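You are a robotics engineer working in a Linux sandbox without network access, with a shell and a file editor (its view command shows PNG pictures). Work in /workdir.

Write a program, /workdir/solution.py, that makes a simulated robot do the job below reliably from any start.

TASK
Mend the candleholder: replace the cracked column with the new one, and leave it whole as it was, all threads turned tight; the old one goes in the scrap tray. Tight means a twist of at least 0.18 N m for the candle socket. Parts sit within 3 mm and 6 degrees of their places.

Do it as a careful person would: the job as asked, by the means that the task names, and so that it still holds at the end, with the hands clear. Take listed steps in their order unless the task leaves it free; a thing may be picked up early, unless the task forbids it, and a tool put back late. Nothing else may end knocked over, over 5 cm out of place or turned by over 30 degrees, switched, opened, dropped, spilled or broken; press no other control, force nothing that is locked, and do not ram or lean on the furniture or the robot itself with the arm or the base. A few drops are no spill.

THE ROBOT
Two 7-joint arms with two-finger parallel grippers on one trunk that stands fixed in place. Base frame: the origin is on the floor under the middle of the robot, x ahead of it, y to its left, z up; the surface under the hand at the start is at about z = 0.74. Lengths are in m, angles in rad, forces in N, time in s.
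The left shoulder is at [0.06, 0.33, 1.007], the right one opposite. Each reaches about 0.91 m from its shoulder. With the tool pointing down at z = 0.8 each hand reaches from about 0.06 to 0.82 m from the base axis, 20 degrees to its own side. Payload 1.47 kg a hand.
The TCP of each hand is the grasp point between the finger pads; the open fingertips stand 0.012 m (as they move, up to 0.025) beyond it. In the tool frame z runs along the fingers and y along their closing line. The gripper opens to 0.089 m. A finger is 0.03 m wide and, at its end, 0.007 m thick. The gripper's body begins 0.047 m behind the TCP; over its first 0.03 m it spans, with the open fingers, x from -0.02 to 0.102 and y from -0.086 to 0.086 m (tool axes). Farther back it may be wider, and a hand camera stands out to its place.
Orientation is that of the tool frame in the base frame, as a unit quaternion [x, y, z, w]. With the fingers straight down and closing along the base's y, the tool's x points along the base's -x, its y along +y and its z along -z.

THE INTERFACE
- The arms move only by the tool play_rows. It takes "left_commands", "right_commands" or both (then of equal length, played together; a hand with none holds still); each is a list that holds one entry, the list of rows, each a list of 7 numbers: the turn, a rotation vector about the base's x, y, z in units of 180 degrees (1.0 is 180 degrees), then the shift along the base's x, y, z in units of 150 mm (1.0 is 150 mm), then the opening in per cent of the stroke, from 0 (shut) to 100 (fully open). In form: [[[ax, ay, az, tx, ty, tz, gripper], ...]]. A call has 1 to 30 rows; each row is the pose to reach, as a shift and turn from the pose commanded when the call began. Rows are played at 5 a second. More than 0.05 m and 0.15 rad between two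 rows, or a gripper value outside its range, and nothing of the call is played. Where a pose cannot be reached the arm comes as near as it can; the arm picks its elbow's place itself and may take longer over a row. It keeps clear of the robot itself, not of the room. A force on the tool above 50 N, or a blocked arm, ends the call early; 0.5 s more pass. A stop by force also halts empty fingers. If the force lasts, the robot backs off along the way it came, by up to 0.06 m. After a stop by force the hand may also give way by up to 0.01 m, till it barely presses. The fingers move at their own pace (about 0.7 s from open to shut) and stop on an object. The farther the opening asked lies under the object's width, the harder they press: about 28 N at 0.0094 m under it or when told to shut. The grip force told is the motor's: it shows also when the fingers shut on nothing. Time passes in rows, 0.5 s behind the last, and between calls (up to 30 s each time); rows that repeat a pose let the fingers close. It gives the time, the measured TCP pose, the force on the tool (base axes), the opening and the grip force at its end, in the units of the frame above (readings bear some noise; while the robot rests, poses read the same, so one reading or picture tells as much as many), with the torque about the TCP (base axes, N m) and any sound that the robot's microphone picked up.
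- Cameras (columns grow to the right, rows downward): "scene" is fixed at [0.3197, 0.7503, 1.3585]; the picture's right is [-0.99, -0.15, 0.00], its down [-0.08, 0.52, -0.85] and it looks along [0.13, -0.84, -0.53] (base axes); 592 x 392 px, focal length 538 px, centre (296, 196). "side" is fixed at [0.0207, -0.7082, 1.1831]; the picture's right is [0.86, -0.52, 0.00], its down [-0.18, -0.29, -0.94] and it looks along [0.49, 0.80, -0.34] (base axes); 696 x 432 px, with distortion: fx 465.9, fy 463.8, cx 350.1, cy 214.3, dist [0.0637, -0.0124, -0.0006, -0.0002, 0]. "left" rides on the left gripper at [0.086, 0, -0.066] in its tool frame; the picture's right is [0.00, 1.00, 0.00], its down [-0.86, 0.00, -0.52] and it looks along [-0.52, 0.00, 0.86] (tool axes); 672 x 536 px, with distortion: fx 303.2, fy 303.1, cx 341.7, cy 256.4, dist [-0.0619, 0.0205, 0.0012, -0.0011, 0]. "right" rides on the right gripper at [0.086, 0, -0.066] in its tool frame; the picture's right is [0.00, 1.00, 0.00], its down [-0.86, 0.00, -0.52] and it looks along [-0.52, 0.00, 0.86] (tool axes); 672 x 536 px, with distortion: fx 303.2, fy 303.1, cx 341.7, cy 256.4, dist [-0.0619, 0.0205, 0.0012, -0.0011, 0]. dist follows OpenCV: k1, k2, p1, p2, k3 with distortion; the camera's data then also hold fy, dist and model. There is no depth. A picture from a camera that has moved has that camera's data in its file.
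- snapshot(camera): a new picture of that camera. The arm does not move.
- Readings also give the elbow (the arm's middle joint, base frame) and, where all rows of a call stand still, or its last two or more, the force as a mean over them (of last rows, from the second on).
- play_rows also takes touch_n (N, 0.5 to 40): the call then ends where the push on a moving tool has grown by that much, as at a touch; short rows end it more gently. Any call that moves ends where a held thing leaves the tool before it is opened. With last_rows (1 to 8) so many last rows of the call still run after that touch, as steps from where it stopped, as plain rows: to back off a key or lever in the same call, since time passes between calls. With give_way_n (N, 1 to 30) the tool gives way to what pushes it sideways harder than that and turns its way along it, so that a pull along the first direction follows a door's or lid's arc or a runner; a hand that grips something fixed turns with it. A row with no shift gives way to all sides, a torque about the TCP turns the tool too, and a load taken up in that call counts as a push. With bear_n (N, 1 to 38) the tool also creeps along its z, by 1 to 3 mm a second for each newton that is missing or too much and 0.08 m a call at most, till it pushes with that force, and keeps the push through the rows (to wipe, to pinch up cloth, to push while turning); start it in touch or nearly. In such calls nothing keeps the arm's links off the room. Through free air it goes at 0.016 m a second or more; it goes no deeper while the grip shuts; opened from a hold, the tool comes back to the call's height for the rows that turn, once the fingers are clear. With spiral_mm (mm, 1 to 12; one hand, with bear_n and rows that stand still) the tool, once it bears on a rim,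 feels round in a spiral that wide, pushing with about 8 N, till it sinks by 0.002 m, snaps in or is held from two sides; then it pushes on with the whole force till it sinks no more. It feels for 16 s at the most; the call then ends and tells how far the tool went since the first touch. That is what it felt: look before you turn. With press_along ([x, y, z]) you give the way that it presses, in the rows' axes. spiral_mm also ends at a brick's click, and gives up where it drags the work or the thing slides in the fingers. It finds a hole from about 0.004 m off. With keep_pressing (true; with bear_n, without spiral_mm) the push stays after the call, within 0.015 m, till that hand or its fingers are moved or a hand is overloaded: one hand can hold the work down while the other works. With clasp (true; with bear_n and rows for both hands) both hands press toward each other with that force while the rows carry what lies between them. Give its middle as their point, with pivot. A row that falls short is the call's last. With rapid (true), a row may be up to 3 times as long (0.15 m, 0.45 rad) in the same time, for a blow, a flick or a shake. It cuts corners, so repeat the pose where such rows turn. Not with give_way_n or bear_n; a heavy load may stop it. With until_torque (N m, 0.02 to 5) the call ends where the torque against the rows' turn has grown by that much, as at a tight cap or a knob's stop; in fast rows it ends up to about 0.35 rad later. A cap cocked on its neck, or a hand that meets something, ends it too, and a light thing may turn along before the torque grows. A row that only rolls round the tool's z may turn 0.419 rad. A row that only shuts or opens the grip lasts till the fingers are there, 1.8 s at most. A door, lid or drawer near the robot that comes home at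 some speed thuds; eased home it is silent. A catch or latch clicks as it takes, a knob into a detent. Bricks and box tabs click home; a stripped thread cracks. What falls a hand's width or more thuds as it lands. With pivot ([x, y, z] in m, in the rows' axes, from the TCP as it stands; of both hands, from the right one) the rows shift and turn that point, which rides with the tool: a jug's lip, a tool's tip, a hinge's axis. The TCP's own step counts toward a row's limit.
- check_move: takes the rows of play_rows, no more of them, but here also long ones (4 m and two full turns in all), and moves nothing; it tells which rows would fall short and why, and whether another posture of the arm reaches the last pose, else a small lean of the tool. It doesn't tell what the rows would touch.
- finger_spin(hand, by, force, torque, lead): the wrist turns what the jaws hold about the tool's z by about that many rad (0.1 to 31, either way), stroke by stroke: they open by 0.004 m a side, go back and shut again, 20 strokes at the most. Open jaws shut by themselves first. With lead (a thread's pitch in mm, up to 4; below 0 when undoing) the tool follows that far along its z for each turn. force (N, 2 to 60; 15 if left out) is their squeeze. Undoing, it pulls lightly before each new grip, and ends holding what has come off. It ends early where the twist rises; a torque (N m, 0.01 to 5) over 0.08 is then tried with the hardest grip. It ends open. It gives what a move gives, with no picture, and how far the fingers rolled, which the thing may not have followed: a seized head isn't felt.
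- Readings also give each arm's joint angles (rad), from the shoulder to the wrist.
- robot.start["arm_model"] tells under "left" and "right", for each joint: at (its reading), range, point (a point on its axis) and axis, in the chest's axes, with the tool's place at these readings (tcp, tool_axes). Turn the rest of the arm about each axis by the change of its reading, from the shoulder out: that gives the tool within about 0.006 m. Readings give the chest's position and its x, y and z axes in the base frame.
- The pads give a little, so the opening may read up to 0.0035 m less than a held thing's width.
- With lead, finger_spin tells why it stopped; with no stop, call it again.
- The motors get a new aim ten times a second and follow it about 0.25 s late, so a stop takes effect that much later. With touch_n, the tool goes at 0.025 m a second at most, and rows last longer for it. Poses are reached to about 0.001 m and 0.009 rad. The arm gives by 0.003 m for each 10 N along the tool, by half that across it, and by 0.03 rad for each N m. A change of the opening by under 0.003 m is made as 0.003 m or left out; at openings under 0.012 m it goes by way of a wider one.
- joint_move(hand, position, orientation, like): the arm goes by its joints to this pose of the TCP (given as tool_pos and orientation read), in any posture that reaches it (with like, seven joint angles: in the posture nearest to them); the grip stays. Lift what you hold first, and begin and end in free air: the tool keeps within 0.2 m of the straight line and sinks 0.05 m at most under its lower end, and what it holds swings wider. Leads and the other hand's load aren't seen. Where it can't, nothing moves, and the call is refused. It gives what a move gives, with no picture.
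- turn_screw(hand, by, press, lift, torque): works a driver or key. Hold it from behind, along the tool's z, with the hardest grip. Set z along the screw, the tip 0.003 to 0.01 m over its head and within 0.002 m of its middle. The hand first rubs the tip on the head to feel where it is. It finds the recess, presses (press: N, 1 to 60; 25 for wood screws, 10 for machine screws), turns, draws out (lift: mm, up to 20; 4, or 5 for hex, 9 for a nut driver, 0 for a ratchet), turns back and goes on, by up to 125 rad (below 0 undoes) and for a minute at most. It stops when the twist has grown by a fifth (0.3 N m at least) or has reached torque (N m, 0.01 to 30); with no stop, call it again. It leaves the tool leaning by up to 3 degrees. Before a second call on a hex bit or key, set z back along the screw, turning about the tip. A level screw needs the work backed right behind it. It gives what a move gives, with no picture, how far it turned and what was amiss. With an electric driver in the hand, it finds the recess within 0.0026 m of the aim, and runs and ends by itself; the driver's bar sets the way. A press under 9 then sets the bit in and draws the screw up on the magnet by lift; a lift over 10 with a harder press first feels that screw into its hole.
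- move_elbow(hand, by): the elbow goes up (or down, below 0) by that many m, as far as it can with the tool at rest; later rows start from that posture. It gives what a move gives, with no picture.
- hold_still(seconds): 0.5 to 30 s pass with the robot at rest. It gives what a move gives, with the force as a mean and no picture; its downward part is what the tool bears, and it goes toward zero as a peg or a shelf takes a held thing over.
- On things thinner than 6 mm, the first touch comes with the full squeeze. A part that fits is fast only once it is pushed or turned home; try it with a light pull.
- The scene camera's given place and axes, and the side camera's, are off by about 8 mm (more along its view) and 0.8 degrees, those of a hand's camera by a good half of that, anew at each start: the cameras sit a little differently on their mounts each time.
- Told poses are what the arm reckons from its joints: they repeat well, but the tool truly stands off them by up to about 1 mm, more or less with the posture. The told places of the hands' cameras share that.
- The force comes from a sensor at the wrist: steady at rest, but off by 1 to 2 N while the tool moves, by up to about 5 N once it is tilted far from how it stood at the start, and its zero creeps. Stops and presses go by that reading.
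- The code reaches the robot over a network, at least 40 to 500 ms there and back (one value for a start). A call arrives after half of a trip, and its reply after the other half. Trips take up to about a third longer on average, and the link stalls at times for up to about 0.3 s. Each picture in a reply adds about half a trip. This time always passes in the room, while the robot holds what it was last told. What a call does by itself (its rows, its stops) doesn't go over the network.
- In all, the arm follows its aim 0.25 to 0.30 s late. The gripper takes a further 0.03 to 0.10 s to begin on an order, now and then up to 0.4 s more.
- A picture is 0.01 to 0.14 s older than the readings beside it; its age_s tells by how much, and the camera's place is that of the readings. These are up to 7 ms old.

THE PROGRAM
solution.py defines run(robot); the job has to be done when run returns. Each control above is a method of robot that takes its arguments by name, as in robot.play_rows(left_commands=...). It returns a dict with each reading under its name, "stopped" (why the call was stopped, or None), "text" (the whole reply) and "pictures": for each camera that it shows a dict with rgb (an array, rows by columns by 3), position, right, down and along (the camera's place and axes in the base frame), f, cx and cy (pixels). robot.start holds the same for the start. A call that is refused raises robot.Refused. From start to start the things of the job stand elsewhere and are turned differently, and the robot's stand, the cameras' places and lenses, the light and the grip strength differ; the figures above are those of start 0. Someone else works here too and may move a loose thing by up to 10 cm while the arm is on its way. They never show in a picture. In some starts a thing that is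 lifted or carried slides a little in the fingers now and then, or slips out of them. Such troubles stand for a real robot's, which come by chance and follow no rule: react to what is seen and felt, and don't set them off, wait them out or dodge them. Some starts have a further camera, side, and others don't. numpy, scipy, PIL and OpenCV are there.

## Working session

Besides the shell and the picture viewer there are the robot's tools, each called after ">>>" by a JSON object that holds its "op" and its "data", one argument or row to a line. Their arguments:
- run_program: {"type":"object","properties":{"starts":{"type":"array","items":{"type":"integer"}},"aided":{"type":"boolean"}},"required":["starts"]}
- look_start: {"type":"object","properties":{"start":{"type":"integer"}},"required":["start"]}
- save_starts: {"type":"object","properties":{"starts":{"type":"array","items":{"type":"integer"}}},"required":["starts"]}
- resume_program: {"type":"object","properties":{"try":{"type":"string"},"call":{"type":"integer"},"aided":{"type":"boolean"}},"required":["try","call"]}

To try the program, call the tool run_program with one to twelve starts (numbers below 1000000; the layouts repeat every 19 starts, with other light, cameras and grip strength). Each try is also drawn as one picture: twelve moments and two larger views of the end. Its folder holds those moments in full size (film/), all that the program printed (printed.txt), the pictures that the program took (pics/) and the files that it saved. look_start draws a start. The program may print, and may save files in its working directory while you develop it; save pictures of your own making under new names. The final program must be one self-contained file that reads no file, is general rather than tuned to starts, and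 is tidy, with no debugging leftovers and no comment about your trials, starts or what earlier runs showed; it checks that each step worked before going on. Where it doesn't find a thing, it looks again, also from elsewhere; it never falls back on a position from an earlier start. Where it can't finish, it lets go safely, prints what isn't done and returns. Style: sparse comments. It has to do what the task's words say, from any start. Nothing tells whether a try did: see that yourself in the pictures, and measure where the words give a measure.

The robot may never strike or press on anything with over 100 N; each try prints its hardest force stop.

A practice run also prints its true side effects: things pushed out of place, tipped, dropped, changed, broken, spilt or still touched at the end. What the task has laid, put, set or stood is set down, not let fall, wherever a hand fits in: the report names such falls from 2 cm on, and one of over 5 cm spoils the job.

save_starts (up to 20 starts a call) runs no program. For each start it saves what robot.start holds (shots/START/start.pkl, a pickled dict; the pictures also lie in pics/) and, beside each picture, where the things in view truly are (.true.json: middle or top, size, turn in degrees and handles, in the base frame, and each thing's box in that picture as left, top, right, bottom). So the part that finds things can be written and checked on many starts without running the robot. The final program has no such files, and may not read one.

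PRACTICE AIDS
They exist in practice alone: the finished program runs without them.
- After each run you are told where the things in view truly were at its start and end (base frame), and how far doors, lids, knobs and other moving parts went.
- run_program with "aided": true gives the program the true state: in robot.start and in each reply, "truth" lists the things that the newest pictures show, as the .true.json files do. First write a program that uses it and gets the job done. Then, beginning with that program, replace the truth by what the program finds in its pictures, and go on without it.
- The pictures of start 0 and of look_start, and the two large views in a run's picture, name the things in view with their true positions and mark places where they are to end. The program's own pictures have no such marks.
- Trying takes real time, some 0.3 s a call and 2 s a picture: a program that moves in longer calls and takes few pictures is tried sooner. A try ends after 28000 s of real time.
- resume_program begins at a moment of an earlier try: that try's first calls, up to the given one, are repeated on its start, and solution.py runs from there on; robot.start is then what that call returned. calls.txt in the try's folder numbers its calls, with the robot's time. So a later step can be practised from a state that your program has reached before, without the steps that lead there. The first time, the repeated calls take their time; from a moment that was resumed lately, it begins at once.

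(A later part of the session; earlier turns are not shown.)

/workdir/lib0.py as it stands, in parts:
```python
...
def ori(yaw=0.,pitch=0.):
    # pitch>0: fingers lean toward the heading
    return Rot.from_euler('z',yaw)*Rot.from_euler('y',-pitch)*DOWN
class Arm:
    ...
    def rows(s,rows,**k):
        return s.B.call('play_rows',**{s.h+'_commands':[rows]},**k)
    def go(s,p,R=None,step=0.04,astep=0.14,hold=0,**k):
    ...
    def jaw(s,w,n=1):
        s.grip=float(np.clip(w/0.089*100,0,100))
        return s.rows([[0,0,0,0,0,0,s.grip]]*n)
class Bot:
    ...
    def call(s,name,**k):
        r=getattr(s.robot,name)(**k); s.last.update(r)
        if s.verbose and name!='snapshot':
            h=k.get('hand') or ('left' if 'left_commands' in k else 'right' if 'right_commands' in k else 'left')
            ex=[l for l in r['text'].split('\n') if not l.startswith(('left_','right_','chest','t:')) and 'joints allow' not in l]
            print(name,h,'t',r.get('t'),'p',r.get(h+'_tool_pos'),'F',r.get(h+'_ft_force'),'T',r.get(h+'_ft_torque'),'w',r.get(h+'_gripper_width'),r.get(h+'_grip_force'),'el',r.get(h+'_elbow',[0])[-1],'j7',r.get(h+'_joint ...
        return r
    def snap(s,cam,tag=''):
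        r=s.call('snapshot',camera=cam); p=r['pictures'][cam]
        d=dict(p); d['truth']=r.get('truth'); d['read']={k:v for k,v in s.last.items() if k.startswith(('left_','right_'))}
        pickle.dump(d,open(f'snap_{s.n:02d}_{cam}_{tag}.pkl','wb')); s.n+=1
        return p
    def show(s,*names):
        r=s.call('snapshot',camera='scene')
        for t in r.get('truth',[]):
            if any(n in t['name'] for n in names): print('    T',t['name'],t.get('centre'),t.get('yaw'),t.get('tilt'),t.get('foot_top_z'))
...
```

>>> {"op": "run_program", "data": {
  "starts": [0],
  "aided": true
}}

```text
start 0: the program ran to its end; ended at 56 s after 45 calls; force stops 0; side effects: none; picture: runs/003_start0/film.png
truly, at the start (base frame, m): marble foot middle [0.417, 0.191, 0.796], turned -71.0 degrees; new column middle [0.281, 0.152, 0.775], turned 31.0 degrees; brass gallery middle [0.417, 0.191, 0.846], turned -71.0 degrees; beeswax stub middle [0.417, 0.191, 0.889], turned -71.0 degrees; glass chimney middle [0.417, 0.191, 0.902], turned -71.0 degrees; candle socket middle [0.417, 0.191, 0.862], turned -71.0 degrees; cracked column middle [0.417, 0.191, 0.803], turned -71.0 degrees; lamp scrap top [0.38, -0.22, 0.744], turned -90.0 degrees; scrap tray middle [0.38, -0.22, 0.754], turned -90.0 degrees
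truly, at the end (base frame, m): marble foot middle [0.417, 0.191, 0.796], turned -71.0 degrees; new column middle [0.281, 0.152, 0.775], turned 31.0 degrees; brass gallery middle [0.417, 0.191, 0.846], turned -71.0 degrees; beeswax stub middle [0.45, 0.359, 0.77], turned -71.0 degrees; glass chimney middle [0.33, 0.4, 0.8], turned -69.0 degrees; candle socket middle [0.417, 0.191, 0.862], turned -71.0 degrees; cracked column middle [0.417, 0.191, 0.803], turned -71.0 degrees; lamp scrap top [0.38, -0.22, 0.744], turned -90.0 degrees; leaflet middle [0.775, 0.093, 0.873], turned -92.0 degrees; scrap tray middle [0.38, -0.22, 0.754], turned -90.0 degrees
.3] T [0.07, -0.04, 0.01] w 0.0888 0.1 el 1.2991 j7 -1.065  
play_rows left t 29.8 p [0.417, 0.1909, 0.9995] F [-0.2, -0.3, -0.2] T [0.04, -0.04, 0.0] w 0.05 0.0 el 1.2991 j7 -1.065  
play_rows left t 31.5 p [0.4177, 0.1919, 0.9097] F [-0.3, -0.3, -0.1] T [0.04, -0.04, 0.01] w 0.05 0.1 el 1.3019 j7 -1.084  
play_rows left t 33.9 p [0.4176, 0.1917, 0.9101] F [-0.4, -0.2, 0.1] T [0.03, -0.04, 0.01] w 0.0216 28.0 el 1.302 j7 -1.084  
play_rows left t 35.6 p [0.4173, 0.1907, 0.9118] F [-0.5, 0.9, -0.5] T [0.09, -0.01, 0.0] w 0.0216 27.8 el 1.302 j7 -1.073  
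play_rows left t 37.2 p [0.4167, 0.1911, 0.9148] F [1.7, 1.4, -1.1] T [0.14, -0.09, 0.01] w 0.0216 27.6 el 1.3023 j7 -1.072  
play_rows left t 38.9 p [0.4172, 0.191, 0.9206] F [-0.3, 0.0, -0.2] T [0.06, -0.07, 0.0] w 0.0216 27.5 el 1.3023 j7 -1.079  
play_rows left t 41.0 p [0.4174, 0.191, 0.93] F [-0.2, -0.2, -0.3] T [0.03, -0.04, 0.0] w 0.0216 28.2 el 1.301 j7 -1.07  
    T marble foot [0.417, 0.191, 0.796] -71.0 0 [0.74, 0.853]
    T beeswax stub [0.417, 0.191, 0.909] -71.0 0 [0.879, 0.939]
play_rows left t 42.6 p [0.4166, 0.1907, 0.9806] F [-0.6, -0.2, -0.4] T [0.03, -0.1, 0.01] w 0.0216 27.9 el 1.299 j7 -1.063  
play_rows left t 44.5 p [0.4495, 0.3605, 0.9793] F [-0.4, -0.2, -0.5] T [0.04, -0.07, 0.01] w 0.0216 27.7 el 1.2939 j7 -1.414  
play_rows left t 46.4 p [0.45, 0.3594, 0.7997] F [-0.2, -0.2, -0.3] T [0.04, -0.03, 0.0] w 0.0216 28.1 el 1.2959 j7 -1.735  
play_rows left t 48.4 p [0.4502, 0.3599, 0.7911] F [-0.4, -0.4, -0.2] T [0.05, -0.06, 0.01] w 0.0216 27.9 el 1.2939 j7 -1.78 stopped in row 7 (left hand): the force on the tool changed by as much as was asked; the commanded pose now lies on the row's line, as far along as the tool got ["stopped in row 7 (left hand): the force on the tool changed by as much as was asked; the commanded pose now lies on the row's line, as far along as the tool got"]
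play_rows left t 50.1 p [0.4502, 0.3599, 0.7911] F [-0.3, -0.4, 0.0] T [0.05, -0.05, 0.0] w 0.05 0.0 el 1.2939 j7 -1.78  
play_rows left t 52.1 p [0.4495, 0.36, 0.9598] F [-0.3, -0.3, -0.2] T [0.04, -0.04, 0.0] w 0.05 0.0 el 1.295 j7 -1.426  
    T marble foot [0.417, 0.191, 0.796] -71.0 0 [0.74, 0.853]
    T beeswax stub [0.45, 0.359, 0.77] -71.0 0 [0.74, 0.8]
play_rows left t 54.3 p [0.4167, 0.1903, 0.9599] F [-0.1, 0.0, -0.2] T [0.0, -0.02, 0.02] w 0.05 0.0 el 1.3001 j7 -1.059  
play_rows left t 56.2 p [0.4173, 0.1922, 0.8801] F [-0.3, -0.2, -0.4] T [0.03, -0.05, 0.01] w 0.05 0.0 el 1.303 j7 -1.108
```

```bash
cd /workdir; head -14 runs/003_start0/printed.txt | cut -c1-190; cat > sheet.py <<'E'
import sys,glob,pickle,cv2,numpy as np
# sheet.py rundir out [i0 i1] [crop x0 y0 x1 y1] [scale] [cols]
d=sys.argv[1]; fs=sorted(glob.glob(d+'/snap_*.pkl'))
ids=eval(sys.argv[2]) if len(sys.argv)>2 else range(len(fs))
crop=eval(sys.argv[3]) if len(sys.argv)>3 else (0,0,672,536)
sc=float(sys.argv[4]) if len(sys.argv)>4 else 1
cols=int(sys.argv[5]) if len(sys.argv)>5 else 4
ims=[]
for i in ids:
    im=pickle.load(open(fs[i],'rb'))['rgb'][crop[1]:crop[3],crop[0]:crop[2],::-1]
    im=cv2.resize(im,None,fx=sc,fy=sc,interpolation=cv2.INTER_CUBIC if sc>1 else cv2.INTER_AREA)
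    cv2.putText(im,fs[i].split('snap_')[1][:-4],(3,15),0,.5,(0,255,0),1); ims.append(im)
while len(ims)%cols: ims.append(ims[0]*0)
cv2.imwrite('v/s.jpg',np.vstack([np.hstack(ims[i:i+cols]) for i in range(0,len(ims),cols)]),[1,92])
E
python3 sheet.py runs/003_start0 "[0,2,3,4,5,6,8,9,10,11,12,13]" "(170,40,510,480)" 1 6
```

```text
play_rows right t 2.3 p [0.2994, -0.3001, 1.0999] F [0.2, 0.2, 0.3] T [-0.03, 0.02, 0.0] w 0.0888 0.0 el 1.24 j7 -2.747  
play_rows left t 5.4 p [0.4173, 0.1912, 1.0306] F [-0.3, 0.0, 0.0] T [0.01, -0.06, 0.01] w 0.0888 0.0 el 1.2979 j7 -1.075  
play_rows left t 7.4 p [0.4167, 0.1909, 0.944] F [-0.2, 0.1, -0.4] T [-0.02, -0.02, -0.01] w 0.0888 0.1 el 1.3021 j7 -1.087  
play_rows left t 9.8 p [0.4163, 0.1906, 0.9447] F [-0.1, -0.1, -0.1] T [0.02, 0.0, 0.0] w 0.0508 27.6 el 1.3021 j7 -1.089  
play_rows left t 11.9 p [0.4171, 0.1914, 0.9597] F [-0.4, -0.3, -1.2] T [0.05, -0.06, 0.01] w 0.0508 28.1 el 1.3002 j7 -1.073  
play_rows left t 13.7 p [0.4169, 0.1908, 1.0403] F [-0.3, -0.1, -1.2] T [0.01, -0.04, 0.0] w 0.0496 26.1 el 1.2981 j7 -1.061  
    T marble foot [0.417, 0.191, 0.796] -71.0 0 [0.74, 0.853]
    T glass chimney [0.417, 0.191, 0.996] -68.0 0 [0.935, 1.056]
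play_rows left t 16.9 p [0.3306, 0.3999, 1.0396] F [0.0, -0.3, -1.2] T [0.05, -0.01, 0.0] w 0.0496 26.3 el 1.2289 j7 -1.347  
play_rows left t 18.6 p [0.3298, 0.3993, 0.8533] F [-0.2, -0.1, -1.0] T [0.03, -0.03, 0.01] w 0.0496 25.8 el 1.2491 j7 -1.3  
play_rows left t 20.7 p [0.3303, 0.3995, 0.8443] F [-0.5, 0.0, 0.5] T [-0.02, -0.03, 0.0] w 0.05 26.3 el 1.2529 j7 -1.3 stopped in row 7 (left hand): the force on the tool changed by as much
play_rows left t 23.4 p [0.3301, 0.4007, 0.8443] F [-0.4, -0.2, -0.3] T [0.03, -0.06, 0.01] w 0.0888 0.1 el 1.2529 j7 -1.304  
play_rows left t 25.2 p [0.3292, 0.3998, 1.0001] F [-0.7, -0.1, 0.1] T [0.02, -0.1, 0.01] w 0.0888 0.0 el 1.223 j7 -1.337  
    T marble foot [0.417, 0.191, 0.796] -71.0 0 [0.74, 0.853]
```

View /workdir/v/s.jpg

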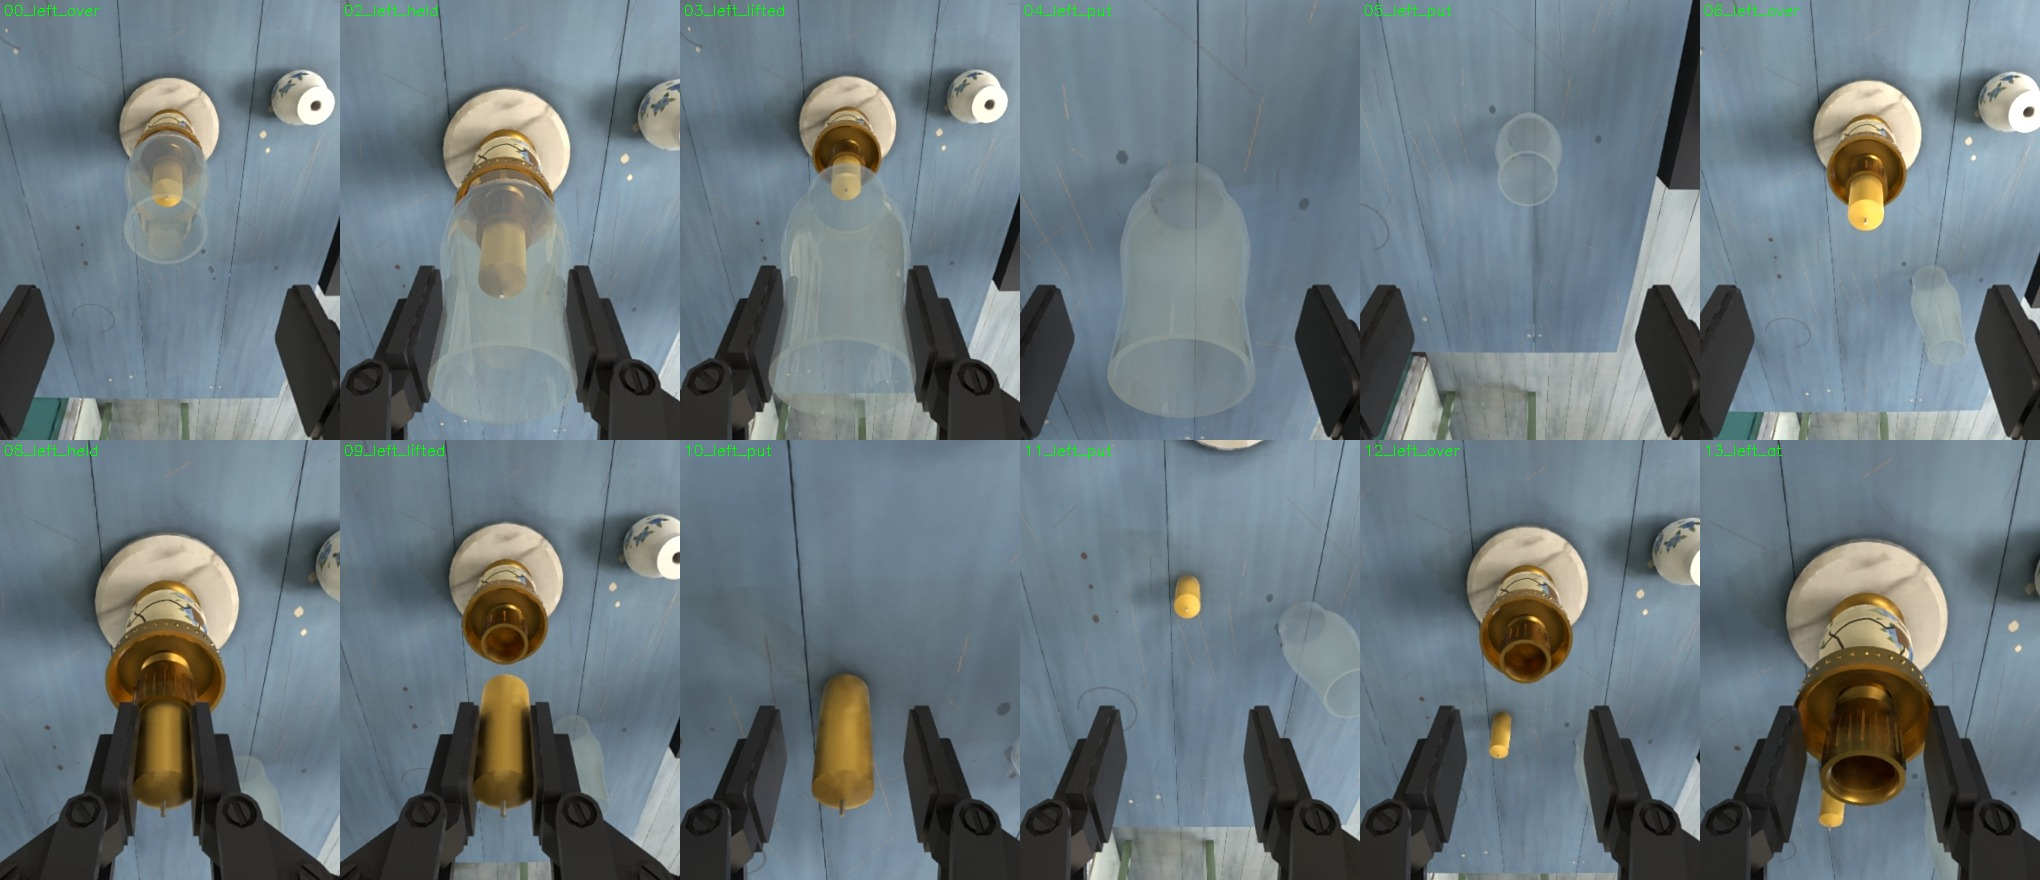

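```bash
cd /workdir; sed -i "s/r\['stopped'\] or '',ex or '')/(r['stopped'] or '')[:40],[e for e in ex if e!=r['stopped']] or '')/" lib0.py; cat > e3.py <<'E'
def run(robot):
    B=Bot(robot);L=B.L; L.grip=56
    c=np.array([0.417,0.191]);R=ori(np.pi/2)
    L.go([*c,0.878],R,hold=2); L.jaw(0,4); B.snap('left','held'); B.show('sock','foot')
    for i in range(5):
        L.rows([[0,0,0.03*(k+1)/np.pi,0,0,0,0] for k in range(3)]+[[0,0,0.09/np.pi,0,0,0,0]]*2); B.show('sock','foot','galler','crack')
    L.jaw(0.04,3); L.go([*c,0.878],R)
    r=B.call('finger_spin',hand='left',by=-6.28,force=30,lead=-1); print(r['text']);B.show('sock','foot','galler','crack');B.snap('left','spun')
E
cat lib0.py e3.py > solution.py; tail -3 runs/003_start0/calls.txt
```

```text
43 54.5 s snapshot
44 56.2 s play_rows
45 56.3 s snapshot
```

>>> {"op": "resume_program", "data": {
  "try": "003_start0",
  "call": 45,
  "aided": true
}}

```text
start 0: the program ran to its end; ended at 107 s after 19 calls; force stops 0; side effects: none; picture: runs/004_start0/film.png
truly, at the start (base frame, m): marble foot middle [0.417, 0.191, 0.796], turned -71.0 degrees; new column middle [0.281, 0.152, 0.775], turned 31.0 degrees; brass gallery middle [0.417, 0.191, 0.846], turned -71.0 degrees; beeswax stub middle [0.417, 0.191, 0.889], turned -71.0 degrees; glass chimney middle [0.417, 0.191, 0.902], turned -71.0 degrees; candle socket middle [0.417, 0.191, 0.862], turned -71.0 degrees; cracked column middle [0.417, 0.191, 0.803], turned -71.0 degrees; lamp scrap top [0.38, -0.22, 0.744], turned -90.0 degrees; scrap tray middle [0.38, -0.22, 0.754], turned -90.0 degrees
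truly, at the end (base frame, m): marble foot middle [0.417, 0.193, 0.796], turned -58.0 degrees; new column middle [0.281, 0.152, 0.775], turned 31.0 degrees; brass gallery middle [0.417, 0.193, 0.846], turned -58.0 degrees; beeswax stub middle [0.45, 0.359, 0.77], turned -71.0 degrees; glass chimney middle [0.33, 0.4, 0.8], turned -69.0 degrees; candle socket middle [0.417, 0.193, 0.863], turned -67.0 degrees; cracked column middle [0.417, 0.193, 0.803], turned -58.0 degrees; lamp scrap top [0.38, -0.22, 0.744], turned -90.0 degrees; leaflet middle [0.775, 0.093, 0.873], turned -92.0 degrees; scrap tray middle [0.38, -0.22, 0.754], turned -90.0 degrees
0 [0.74, 0.853]
    T brass gallery [0.418, 0.192, 0.846] -69.0 0 [0.838, 0.855]
    T candle socket [0.417, 0.192, 0.862] -75.0 0 [0.842, 0.882]
    T cracked column [0.417, 0.192, 0.803] -69.0 0 [0.768, 0.838]
play_rows left t 67.8 p [0.4177, 0.1903, 0.8793] F [1.5, -1.6, 2.3] T [0.02, -0.01, -0.22] w 0.0292 27.8 el 1.3041 j7 -0.766  
    T marble foot [0.417, 0.192, 0.796] -68.0 0 [0.74, 0.853]
    T brass gallery [0.418, 0.193, 0.846] -68.0 0 [0.838, 0.855]
    T candle socket [0.417, 0.192, 0.862] -73.0 0 [0.842, 0.882]
    T cracked column [0.417, 0.192, 0.803] -68.0 0 [0.768, 0.838]
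play_rows left t 69.8 p [0.4173, 0.1909, 0.8793] F [0.9, 0.0, 3.2] T [0.02, 0.0, -0.28] w 0.0292 27.6 el 1.3041 j7 -0.679  
    T marble foot [0.416, 0.193, 0.796] -66.0 0 [0.74, 0.853]
    T brass gallery [0.417, 0.193, 0.846] -66.0 0 [0.838, 0.855]
    T candle socket [0.416, 0.193, 0.862] -68.0 0 [0.842, 0.882]
    T cracked column [0.416, 0.193, 0.803] -66.0 0 [0.768, 0.838]
play_rows left t 71.6 p [0.4172, 0.1911, 0.879] F [-0.1, 0.1, 3.0] T [0.04, -0.04, -0.03] w 0.0392 0.0 el 1.3041 j7 -0.67  
play_rows left t 73.1 p [0.4176, 0.19, 0.8792] F [0.1, -2.1, 4.6] T [-0.05, -0.08, 0.05] w 0.0396 0.4 el 1.3036 j7 -1.112  
finger_spin left t 106.4 p [0.4169, 0.1928, 0.8811] F [-0.1, -0.2, -0.3] T [0.04, -0.02, 0.01] w 0.0452 0.0 el 1.305 j7 1.93  ['fingers rolled: -6.283', 'strokes: 4']
t: 106.4
left_tool_pos: [0.4169, 0.1928, 0.8811]
left_orientation: [0.713, 0.701, 0.002, -0.002]
left_ft_force: [-0.1, -0.2, -0.3]
left_mean force: [-0.17, -0.3, -0.46]
left_ft_torque: [0.04, -0.02, 0.01]
left_gripper_width: 0.0452
left_grip_force: 0.0
left_joint angles: [0.372, -0.168, -0.003, 2.487, -0.007, 0.822, 1.93]
left_elbow: [0.063, 0.3291, 1.305]
right_tool_pos: [0.2996, -0.2996, 1.0997]
right_orientation: [0.0, 1.0, 0.0, 0.0]
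right_ft_force: [0.3, -0.1, 0.0]
right_mean force: [0.37, -0.05, -0.09]
right_ft_torque: [0.01, 0.05, -0.02]
right_gripper_width: 0.0888
right_grip_force: 0.1
right_joint angles: [0.59, -0.838, -0.264, 2.302, -0.195, 1.658, -2.745]
right_elbow: [-0.085, -0.4439, 1.241]
chest position: [0.0001, -0.0, 1.0069]
chest axes: [[1.0, 0.0, 0.0], [0.0, 1.0, 0.0], [0.0, 0.0, 1.0]]
fingers rolled: -6.283
strokes: 4
    T marble foot [0.417, 0.193, 0.796] -58.0 0 [0.74, 0.853]
    T brass gallery [0.417, 0.193, 0.846] -58.0 0 [0.838, 0.855]
    T candle socket [0.417, 0.193, 0.863] -67.0 0 [0.843, 0.883]
    T cracked column [0.417, 0.193, 0.803] -58.0 0 [0.768, 0.838]
```

```bash
cd /workdir; head -22 runs/004_start0/printed.txt | cut -c1-190 | grep -v "galler\|crack"
```

```text
play_rows left t 57.8 p [0.4177, 0.1913, 0.8784] F [-0.3, -0.2, -0.3] T [0.02, -0.06, 0.01] w 0.05 0.0 el 1.303 j7 -1.117  
play_rows left t 59.7 p [0.4177, 0.1911, 0.8793] F [-0.2, 0.9, 3.6] T [0.06, 0.04, -0.01] w 0.0304 27.9 el 1.303 j7 -1.115  
    T marble foot [0.417, 0.191, 0.796] -71.0 0 [0.74, 0.853]
    T candle socket [0.417, 0.191, 0.862] -71.0 0 [0.842, 0.882]
play_rows left t 61.9 p [0.4177, 0.1911, 0.8793] F [-0.9, 0.5, 2.5] T [0.01, -0.02, -0.1] w 0.0304 28.2 el 1.3029 j7 -1.028  
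    T marble foot [0.417, 0.191, 0.796] -71.0 0 [0.74, 0.853]
    T candle socket [0.417, 0.191, 0.862] -66.0 0 [0.842, 0.882]
play_rows left t 63.9 p [0.4182, 0.1911, 0.8793] F [1.1, 0.0, 2.2] T [0.02, -0.12, -0.11] w 0.0292 27.7 el 1.304 j7 -0.944  
    T marble foot [0.418, 0.191, 0.796] -70.0 0 [0.74, 0.853]
    T candle socket [0.418, 0.191, 0.862] -76.0 0 [0.842, 0.882]
play_rows left t 65.8 p [0.4179, 0.1907, 0.8793] F [3.3, 1.3, 2.1] T [0.09, 0.05, -0.12] w 0.0292 27.6 el 1.304 j7 -0.857  
    T marble foot [0.417, 0.192, 0.797] -69.0 0 [0.74, 0.853]
    T candle socket [0.417, 0.192, 0.862] -75.0 0 [0.842, 0.882]
play_rows left t 67.8 p [0.4177, 0.1903, 0.8793] F [1.5, -1.6, 2.3] T [0.02, -0.01, -0.22] w 0.0292 27.8 el 1.3041 j7 -0.766  
    T marble foot [0.417, 0.192, 0.796] -68.0 0 [0.74, 0.853]
```

```bash
cd /workdir; cat > e3.py <<'E'
def run(robot):
    B=Bot(robot);L=B.L; L.grip=51
    for i in range(8):
        r=B.call('finger_spin',hand='left',by=-6.28,force=20,lead=-1); B.show('sock','foot')
        if r['left_grip_force']>5: break
    print(r['text'])
    L.grip=0
    B.snap('left','spun')
    L.go(L.p+[0,0,0.02],step=0.003); B.show('sock','foot');B.snap('left','up')
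    L.go(L.p+[0,0,0.05],step=0.02); B.snap('left','up')
E
cat lib0.py e3.py > solution.py; tail -1 runs/004_start0/calls.txt
```

```text
64 106.8 s snapshot
```

>>> {"op": "resume_program", "data": {
  "try": "004_start0",
  "call": 64,
  "aided": true
}}

```text
start 0: the program ran to its end; ended at 254 s after 14 calls; force stops 0; side effects: lamp socket is still touched; picture: runs/005_start0/film.png
truly, at the start (base frame, m): marble foot middle [0.417, 0.191, 0.796], turned -71.0 degrees; new column middle [0.281, 0.152, 0.775], turned 31.0 degrees; brass gallery middle [0.417, 0.191, 0.846], turned -71.0 degrees; beeswax stub middle [0.417, 0.191, 0.889], turned -71.0 degrees; glass chimney middle [0.417, 0.191, 0.902], turned -71.0 degrees; candle socket middle [0.417, 0.191, 0.862], turned -71.0 degrees; cracked column middle [0.417, 0.191, 0.803], turned -71.0 degrees; lamp scrap top [0.38, -0.22, 0.744], turned -90.0 degrees; scrap tray middle [0.38, -0.22, 0.754], turned -90.0 degrees
truly, at the end (base frame, m): marble foot middle [0.418, 0.193, 0.796], turned -30.0 degrees; new column middle [0.281, 0.152, 0.775], turned 31.0 degrees; brass gallery middle [0.418, 0.193, 0.846], turned -33.0 degrees; beeswax stub middle [0.45, 0.359, 0.77], turned -71.0 degrees; glass chimney middle [0.33, 0.4, 0.8], turned -69.0 degrees; candle socket middle [0.418, 0.194, 0.942], turned -78.0 degrees; cracked column middle [0.418, 0.193, 0.803], turned -31.0 degrees; lamp scrap top [0.38, -0.22, 0.744], turned -90.0 degrees; scrap tray middle [0.38, -0.22, 0.754], turned -90.0 degrees; leaflet middle [0.775, 0.093, 0.873], turned -92.0 degrees
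finger_spin left t 140.0 p [0.4172, 0.1934, 0.8833] F [-0.2, -0.1, -0.2] T [0.02, -0.03, 0.01] w 0.0452 0.0 el 1.305 j7 1.89  ['fingers rolled: -6.283', 'strokes: 3']
    T marble foot [0.417, 0.193, 0.796] -58.0 0 [0.74, 0.853]
    T candle socket [0.417, 0.193, 0.864] -67.0 0 [0.844, 0.884]
finger_spin left t 173.5 p [0.417, 0.1926, 0.8841] F [-0.3, -0.3, -0.2] T [0.05, -0.04, 0.01] w 0.0452 0.0 el 1.304 j7 1.862  ['fingers rolled: -6.283', 'strokes: 3']
    T marble foot [0.417, 0.193, 0.796] -58.0 0 [0.74, 0.853]
    T candle socket [0.417, 0.193, 0.866] -67.0 0 [0.846, 0.886]
finger_spin left t 206.5 p [0.4167, 0.1928, 0.8856] F [-0.3, -0.1, -0.2] T [0.02, -0.04, 0.01] w 0.0448 0.1 el 1.3039 j7 1.847  ['fingers rolled: -6.283', 'strokes: 3']
    T marble foot [0.417, 0.193, 0.796] -58.0 0 [0.74, 0.853]
    T candle socket [0.417, 0.193, 0.867] -66.0 0 [0.847, 0.887]
finger_spin left t 249.5 p [0.4175, 0.1935, 0.8908] F [-0.6, -0.2, -1.2] T [0.04, -0.08, 0.01] w 0.0292 27.7 el 1.304 j7 0.815 it has come off its thread and is still  ['fingers rolled: -6.283', 'strokes: 5', 'stopped: it has come off its thread and is still held']
    T marble foot [0.418, 0.193, 0.796] -30.0 0 [0.74, 0.853]
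    T candle socket [0.418, 0.194, 0.871] -78.0 1 [0.851, 0.892]
t: 249.5
left_tool_pos: [0.4175, 0.1935, 0.8908]
left_orientation: [0.969, 0.245, 0.005, 0.005]
left_ft_force: [-0.6, -0.2, -1.2]
left_ft_torque: [0.04, -0.08, 0.01]
left_gripper_width: 0.0292
left_grip_force: 27.7
left_joint angles: [0.155, -0.199, 0.204, 2.487, 0.058, 0.838, 0.815]
left_elbow: [0.051, 0.3209, 1.304]
right_tool_pos: [0.2996, -0.2996, 1.0997]
right_orientation: [0.0, 1.0, 0.0, 0.0]
right_ft_force: [0.6, 0.0, -0.1]
right_ft_torque: [0.0, 0.08, -0.02]
right_gripper_width: 0.0888
right_grip_force: 0.0
right_joint angles: [0.592, -0.838, -0.264, 2.302, -0.195, 1.658, -2.745]
right_elbow: [-0.085, -0.4439, 1.241]
chest position: [0.0001, -0.0, 1.0069]
chest axes: [[1.0, 0.0, 0.0], [0.0, 1.0, 0.0], [0.0, 0.0, 1.0]]
fingers rolled: -6.283
strokes: 5
stopped: it has come off its thread and is still held
play_rows left t 252.2 p [0.4177, 0.1938, 0.9115] F [-0.6, -0.4, -1.1] T [0.06, -0.08, 0.01] w 0.0292 27.6 el 1.304 j7 0.81  
    T marble foot [0.418, 0.193, 0.796] -30.0 0 [0.74, 0.853]
    T candle socket [0.418, 0.194, 0.892] -78.0 1 [0.872, 0.912]
play_rows left t 254.0 p [0.4171, 0.1934, 0.961] F [-0.3, -0.3, -0.9] T [0.04, -0.05, 0.01] w 0.0292 27.8 el 1.3021 j7 0.803
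```

```bash
cd /workdir; cat > e3.py <<'E'
def run(robot):
    B=Bot(robot);L=B.L; R=ori(np.pi/2); c=np.array([0.418,0.193])
    L.go([*c,0.96],R); B.snap('left','sock')
    def put(s,zt,w):
        L.go([*s,0.96],R); L.go([*s,zt+0.008],R); L.go([*s,zt-0.008],R,touch_n=3,step=.002)
        L.jaw(w,4); B.snap('left','put'); L.go([*s,0.90],R);B.snap('left','put');L.go([*s,0.96],R)
    put([0.54,0.30],0.779,0.05)
    L.grip=90
    L.go([*c,0.96],R); B.snap('left','over'); L.go([*c,0.90],R); B.snap('left','over'); L.go([*c,0.853],R,step=.02); B.snap('left','at'); L.jaw(0,4)
    L.go([*c,0.88],R,step=.003); B.snap('left','up'); B.show('gall','foot');  L.go([*c,0.96],R)
    put([0.56,0.18],0.755,0.08)
    L.go([*c,0.96],R); B.snap('left','over'); L.go([*c,0.90],R); B.snap('left','over'); L.go([*c,0.805],R,step=.02); B.snap('left','at'); L.jaw(0,4)
    L.go([*c,0.90],R,step=.004); B.snap('left','up'); B.show('crack','foot');  L.go([*c,0.96],R);B.snap('left','up')
    put([0.38,-0.19],0.781,0.08); B.show('crack','foot')
    L.go([*c,0.96],R); B.snap('left','rod'); L.go([*c,0.88],R); B.snap('left','rod');L.go([*c,0.96],R)
    n=[0.281,0.152]
    L.go([*n,0.96],R); B.snap('left','new'); L.go([*n,0.85],R); B.snap('left','new');L.go([*n,0.785],R); B.snap('left','new')
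E
cat lib0.py e3.py > solution.py; tail -1 runs/005_start0/calls.txt
```

```text
78 254.1 s snapshot
```

>>> {"op": "resume_program", "data": {
  "try": "005_start0",
  "call": 78,
  "aided": true
}}

```text
start 0: the program ran to its end; ended at 328 s after 61 calls; force stops 0; side effects: none; picture: runs/006_start0/film.png
truly, at the start (base frame, m): marble foot middle [0.417, 0.191, 0.796], turned -71.0 degrees; new column middle [0.281, 0.152, 0.775], turned 31.0 degrees; brass gallery middle [0.417, 0.191, 0.846], turned -71.0 degrees; beeswax stub middle [0.417, 0.191, 0.889], turned -71.0 degrees; glass chimney middle [0.417, 0.191, 0.902], turned -71.0 degrees; candle socket middle [0.417, 0.191, 0.862], turned -71.0 degrees; cracked column middle [0.417, 0.191, 0.803], turned -71.0 degrees; lamp scrap top [0.38, -0.22, 0.744], turned -90.0 degrees; scrap tray middle [0.38, -0.22, 0.754], turned -90.0 degrees
truly, at the end (base frame, m): marble foot middle [0.418, 0.193, 0.797], turned -30.0 degrees; new column middle [0.281, 0.152, 0.775], turned 31.0 degrees; brass gallery middle [0.56, 0.181, 0.748], turned -39.0 degrees; beeswax stub middle [0.45, 0.359, 0.77], turned -71.0 degrees; glass chimney middle [0.33, 0.4, 0.8], turned -69.0 degrees; candle socket middle [0.539, 0.299, 0.76], turned 164.0 degrees; cracked column middle [0.38, -0.19, 0.779], turned -31.0 degrees; lamp scrap top [0.38, -0.22, 0.744], turned -90.0 degrees; scrap tray middle [0.38, -0.22, 0.754], turned -90.0 degrees
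F [-0.3, -0.3, -0.4] T [0.05, -0.04, 0.01] w 0.0796 0.0 el 1.303 j7 -1.208  
play_rows left t 292.8 p [0.4181, 0.1925, 0.9] F [-0.1, -0.6, -0.6] T [0.09, -0.02, 0.01] w 0.0796 0.1 el 1.305 j7 -1.196  
play_rows left t 294.8 p [0.4179, 0.193, 0.8066] F [0.9, -0.7, 0.5] T [0.07, 0.01, 0.01] w 0.0796 0.0 el 1.2989 j7 -1.21  
play_rows left t 296.8 p [0.4179, 0.193, 0.8066] F [-1.2, 0.1, 3.3] T [0.07, -0.01, 0.03] w 0.054 27.5 el 1.2987 j7 -1.21  
play_rows left t 302.3 p [0.4176, 0.1933, 0.8985] F [-0.6, -0.5, -1.6] T [0.07, -0.08, 0.01] w 0.054 27.9 el 1.3051 j7 -1.211  
    T marble foot [0.418, 0.193, 0.797] -30.0 0 [0.74, 0.853]
    T cracked column [0.418, 0.193, 0.895] -31.0 0 [0.86, 0.93]
play_rows left t 303.9 p [0.418, 0.1933, 0.9595] F [-0.3, -0.5, -2.1] T [0.09, -0.04, 0.0] w 0.054 28.0 el 1.3029 j7 -1.203  
play_rows left t 306.9 p [0.3806, -0.1906, 0.9605] F [0.0, -0.2, -1.3] T [0.03, -0.03, 0.0] w 0.054 27.7 el 1.237 j7 -0.464  
play_rows left t 308.7 p [0.3798, -0.1899, 0.7891] F [0.0, -0.2, -1.7] T [0.05, -0.02, 0.02] w 0.054 28.0 el 1.1989 j7 -0.429  
play_rows left t 310.7 p [0.3803, -0.1907, 0.7825] F [-0.2, -0.9, -0.3] T [0.08, -0.08, 0.0] w 0.054 27.1 el 1.1962 j7 -0.431 stopped in row 7 (left hand): the force  
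play_rows left t 312.4 p [0.3791, -0.1895, 0.7826] F [-0.5, -0.4, -0.2] T [0.06, -0.07, 0.01] w 0.08 0.1 el 1.197 j7 -0.429  
play_rows left t 314.1 p [0.381, -0.1899, 0.8999] F [-0.3, -0.1, -0.3] T [0.02, -0.05, 0.0] w 0.0804 0.1 el 1.23 j7 -0.454  
play_rows left t 315.6 p [0.379, -0.1902, 0.9597] F [-0.5, -0.1, -1.0] T [0.05, -0.06, 0.0] w 0.08 0.0 el 1.2381 j7 -0.452  
    T marble foot [0.418, 0.193, 0.797] -30.0 0 [0.74, 0.853]
    T cracked column [0.38, -0.19, 0.779] -31.0 0 [0.744, 0.814]
play_rows left t 319.4 p [0.4185, 0.1918, 0.9604] F [-0.2, -0.5, -0.2] T [0.08, -0.04, 0.01] w 0.08 0.0 el 1.3031 j7 -1.204  
play_rows left t 321.0 p [0.4179, 0.1936, 0.8794] F [-0.4, -0.4, -0.5] T [0.05, -0.06, 0.02] w 0.08 0.1 el 1.305 j7 -1.206  
play_rows left t 322.7 p [0.4177, 0.1928, 0.961] F [-0.1, -0.3, -0.4] T [0.05, -0.02, 0.0] w 0.08 0.0 el 1.303 j7 -1.213  
play_rows left t 324.4 p [0.2815, 0.1519, 0.9593] F [-0.4, -0.4, -0.4] T [0.06, -0.06, 0.01] w 0.08 0.1 el 1.27 j7 -0.984  
play_rows left t 326.1 p [0.281, 0.1521, 0.8498] F [-0.2, -0.7, -0.1] T [0.1, -0.04, 0.01] w 0.0804 0.1 el 1.2918 j7 -0.984  
play_rows left t 327.5 p [0.2805, 0.152, 0.7856] F [-0.4, -0.6, -0.3] T [0.1, -0.06, 0.01] w 0.08 0.1 el 1.304 j7 -0.963
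```

```bash
cd /workdir; grep -n "stopped\|28\.\|27\.\|  T" runs/006_start0/printed.txt | head -16| cut -c1-150; ls runs/006_start0/*.pkl | wc -l;  python3 sheet.py runs/006_start0 "[0,1,2,4,5,6,7,8,10,11,12,13,16,17,18,19,20,21]" "(190,60,490,440)" 1 6
```

```text
1:play_rows left t 258.0 p [0.4178, 0.1931, 0.9606] F [-0.2, -0.4, -0.9] T [0.06, -0.03, 0.02] w 0.0292 28.2 el 1.303 j7 -1.185  
2:play_rows left t 260.1 p [0.5408, 0.3005, 0.9592] F [-0.2, -0.3, -1.0] T [0.04, -0.03, 0.01] w 0.0292 27.9 el 1.297 j7 -1.52  
3:play_rows left t 261.8 p [0.5398, 0.2996, 0.7875] F [-0.1, -0.5, -1.4] T [0.06, -0.01, 0.01] w 0.0292 27.7 el 1.268 j7 -1.585  
4:play_rows left t 263.9 p [0.5397, 0.2994, 0.7795] F [-0.1, -0.3, 0.0] T [0.04, -0.01, 0.0] w 0.0292 28.2 el 1.2652 j7 -1.59 stopped in row 7 (left h
11:play_rows left t 275.7 p [0.418, 0.1921, 0.8537] F [-0.8, -0.1, 2.3] T [0.06, -0.03, 0.01] w 0.0592 28.5 el 1.304 j7 -1.204  
12:play_rows left t 278.2 p [0.4178, 0.1933, 0.8792] F [-0.2, -0.3, -0.9] T [0.04, -0.03, 0.01] w 0.0592 27.8 el 1.3053 j7 -1.204  
13:    T marble foot [0.418, 0.193, 0.796] -30.0 0 [0.74, 0.853]
14:    T brass gallery [0.418, 0.195, 0.872] -33.0 1 [0.863, 0.881]
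18:play_rows left t 284.9 p [0.5596, 0.18, 0.7615] F [-0.1, -0.4, -0.4] T [0.06, -0.03, 0.02] w 0.0588 26.0 el 1.2419 j7 -1.316 stopped in row 3 (left
25:play_rows left t 296.8 p [0.4179, 0.193, 0.8066] F [-1.2, 0.1, 3.3] T [0.07, -0.01, 0.03] w 0.054 27.5 el 1.2987 j7 -1.21  
26:play_rows left t 302.3 p [0.4176, 0.1933, 0.8985] F [-0.6, -0.5, -1.6] T [0.07, -0.08, 0.01] w 0.054 27.9 el 1.3051 j7 -1.211  
27:    T marble foot [0.418, 0.193, 0.797] -30.0 0 [0.74, 0.853]
28:    T cracked column [0.418, 0.193, 0.895] -31.0 0 [0.86, 0.93]
29:play_rows left t 303.9 p [0.418, 0.1933, 0.9595] F [-0.3, -0.5, -2.1] T [0.09, -0.04, 0.0] w 0.054 28.0 el 1.3029 j7 -1.203  
30:play_rows left t 306.9 p [0.3806, -0.1906, 0.9605] F [0.0, -0.2, -1.3] T [0.03, -0.03, 0.0] w 0.054 27.7 el 1.237 j7 -0.464  
31:play_rows left t 308.7 p [0.3798, -0.1899, 0.7891] F [0.0, -0.2, -1.7] T [0.05, -0.02, 0.02] w 0.054 28.0 el 1.1989 j7 -0.429  
21Traceback (most recent call last):
  File "/workdir/sheet.py", line 10, in <module>
    im=pickle.load(open(fs[i],'rb'))['rgb'][crop[1]:crop[3],crop[0]:crop[2],::-1]
                        ~~^^^
IndexError: list index out of range
```

View /workdir/v/s.jpg

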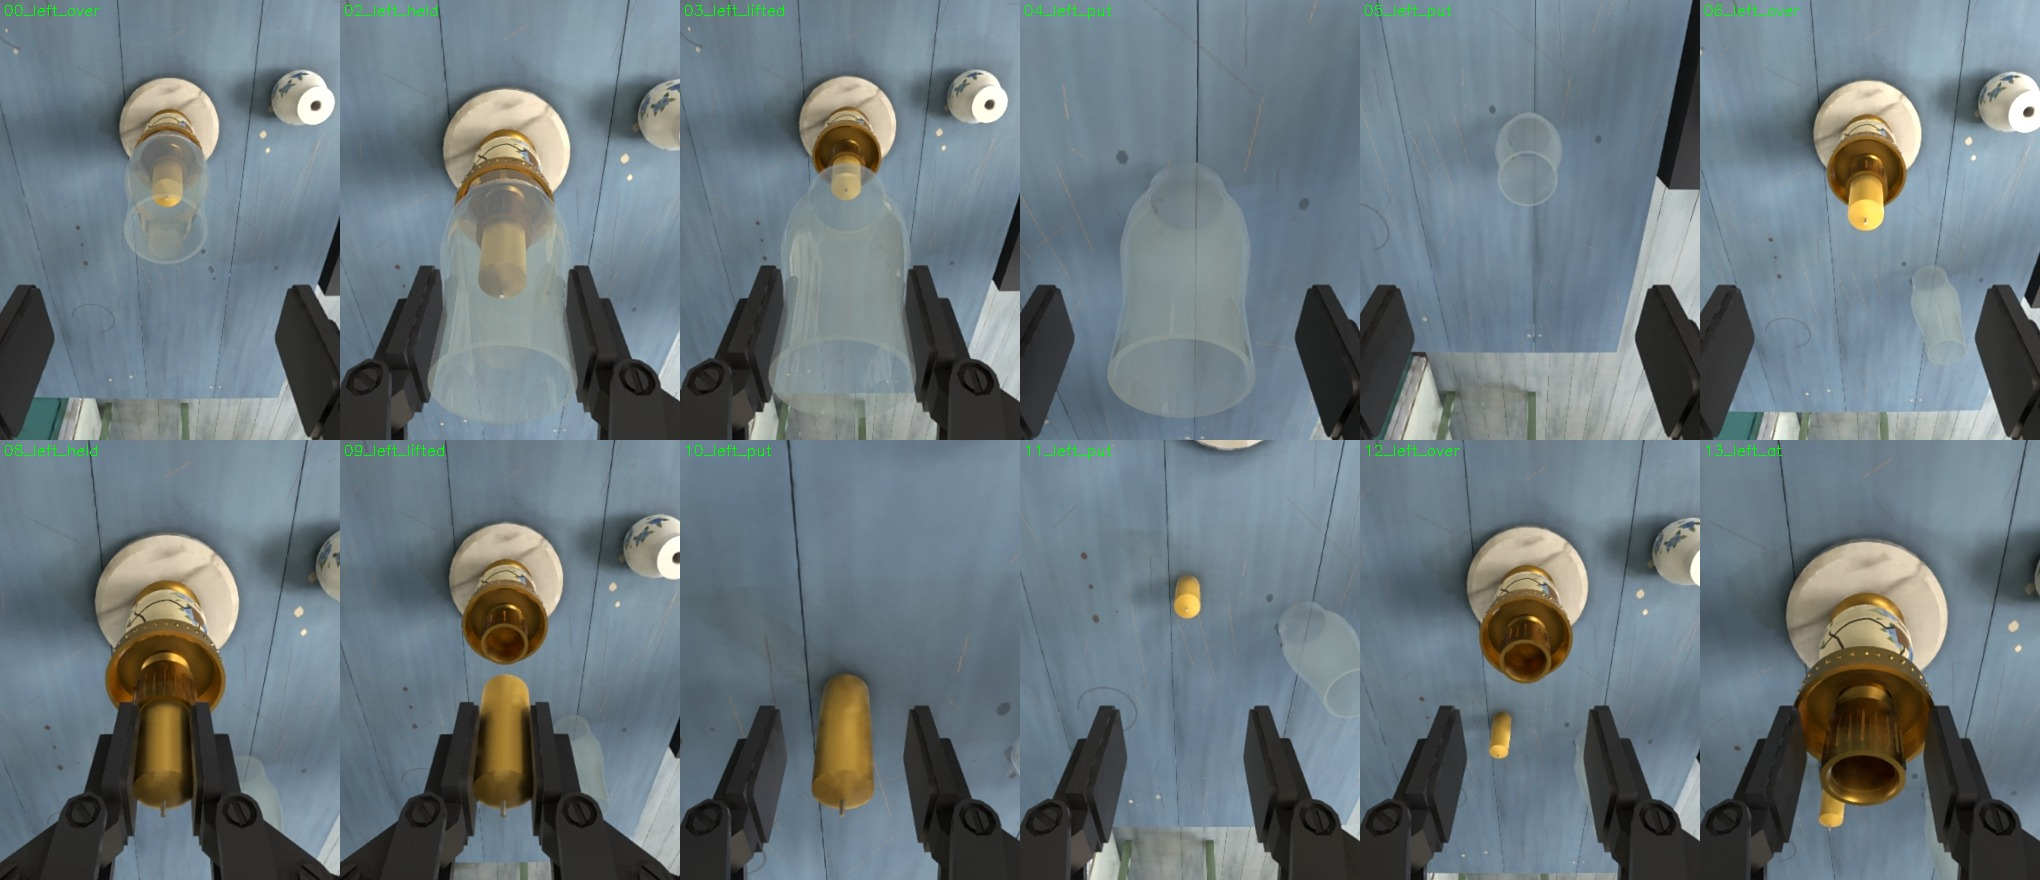

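```bash
cd /workdir; python3 sheet.py runs/006_start0 "[0,1,2,4,6,7,8,10,11,12,16,17,18,19,20]" "(190,60,490,440)" 1 5
```

```text
(no output)
```

View /workdir/v/s.jpg

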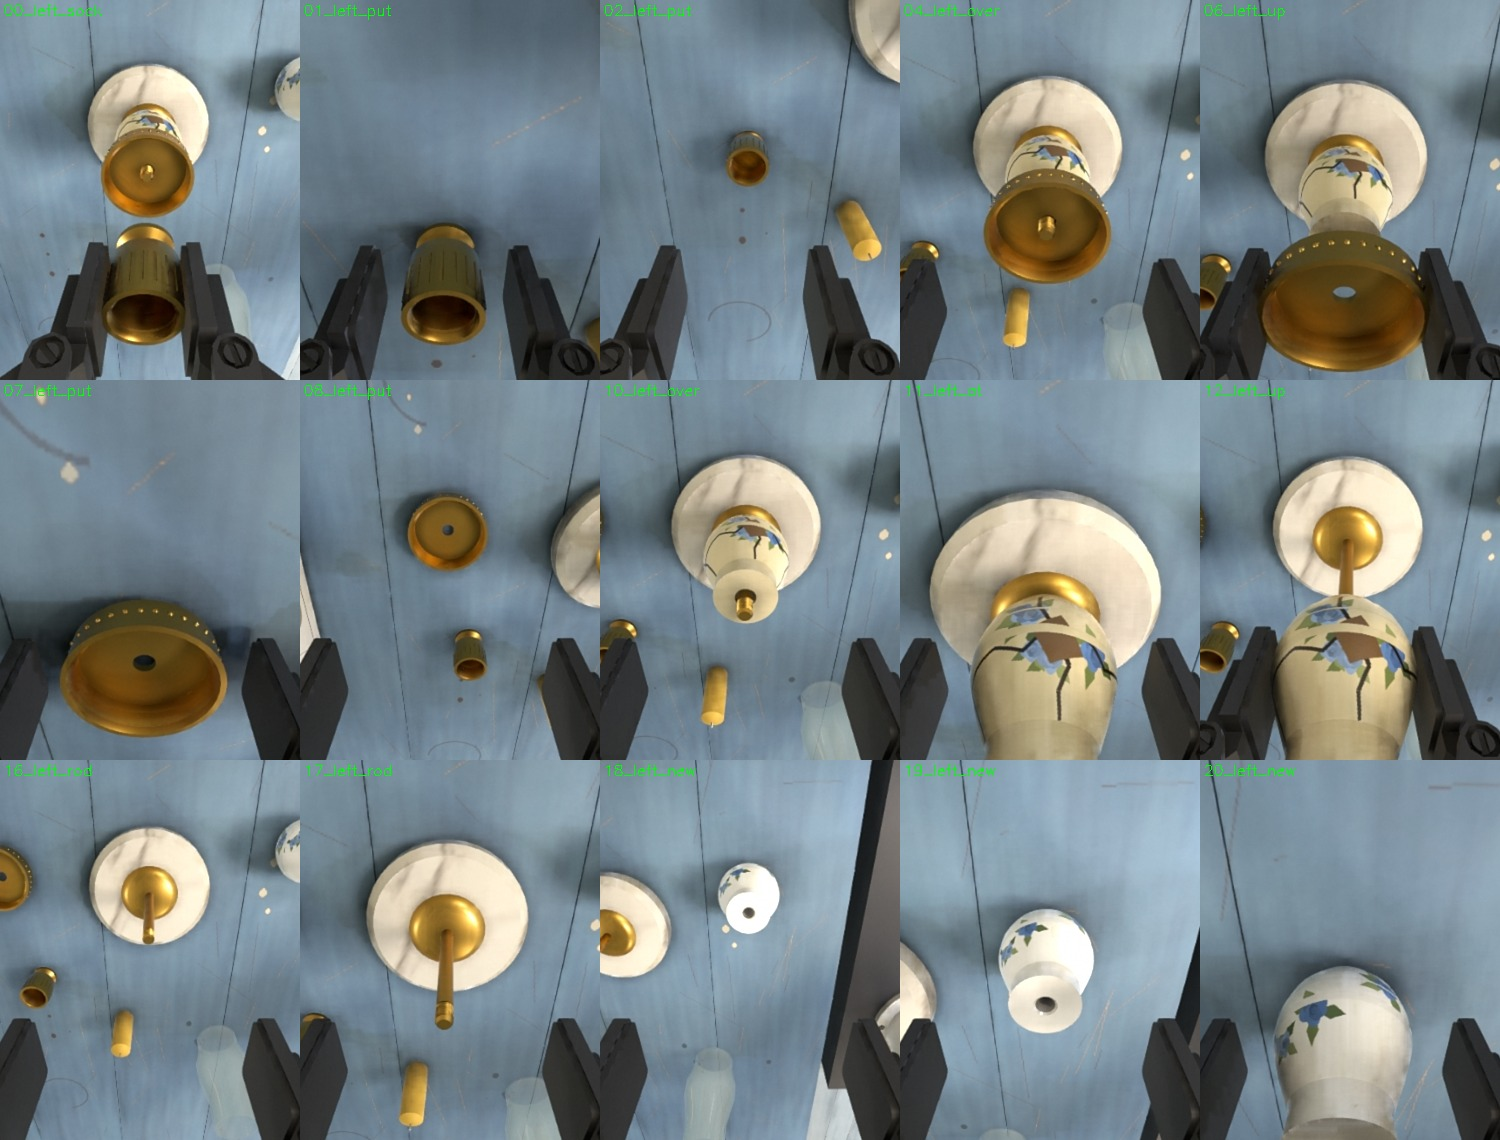

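```bash
cd /workdir; cat > e3.py <<'E'
def run(robot):
    B=Bot(robot);L=B.L; R=ori(np.pi/2); c=np.array([0.418,0.193]); L.grip=90
    B.verbose=False
    def fine(p):
        L.go(p,R);L.go(p,R,hold=2)
    n=[0.281,0.152]
    fine([*n,0.779]); L.jaw(0,4); L.go([*n,0.93],R); L.go([*c,0.93],R); fine([*c,0.897]); B.snap('left','col');B.show('new','foot')
    B.verbose=True
    L.go([*c,0.88],R,step=.002,touch_n=4);B.show('new','foot')
    L.go([*c,0.80],R,step=.004,touch_n=4);B.show('new','foot')
    B.verbose=False
    L.jaw(.08,4); L.go([*c,0.92],R)
    g=[0.56,0.181]
    L.go([*g,0.92],R); fine([*g,0.7635]);L.jaw(0,4);L.go([*g,0.92],R);L.go([*c,0.92],R); fine([*c,0.882]); B.snap('left','gal');B.show('galle','foot')
    B.verbose=True
    L.go([*c,0.855],R,step=.002,touch_n=4);B.show('galle','foot')
    B.verbose=False
    L.jaw(.08,4); L.go([*c,0.93],R);B.show('galle','foot')
    g=[0.539,0.299];L.grip=60
    L.go([*g,0.93],R); fine([*g,0.781]);L.jaw(0,4);L.go([*g,0.93],R);L.go([*c,0.93],R); fine([*c,0.90]); B.snap('left','sock');B.show('sock','foot')
    B.verbose=True
    L.go([*c,0.88],R,step=.002,touch_n=4);B.show('sock','foot')
E
cat lib0.py e3.py > solution.py; tail -1 runs/006_start0/calls.txt
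```

```text
139 327.7 s snapshot
```

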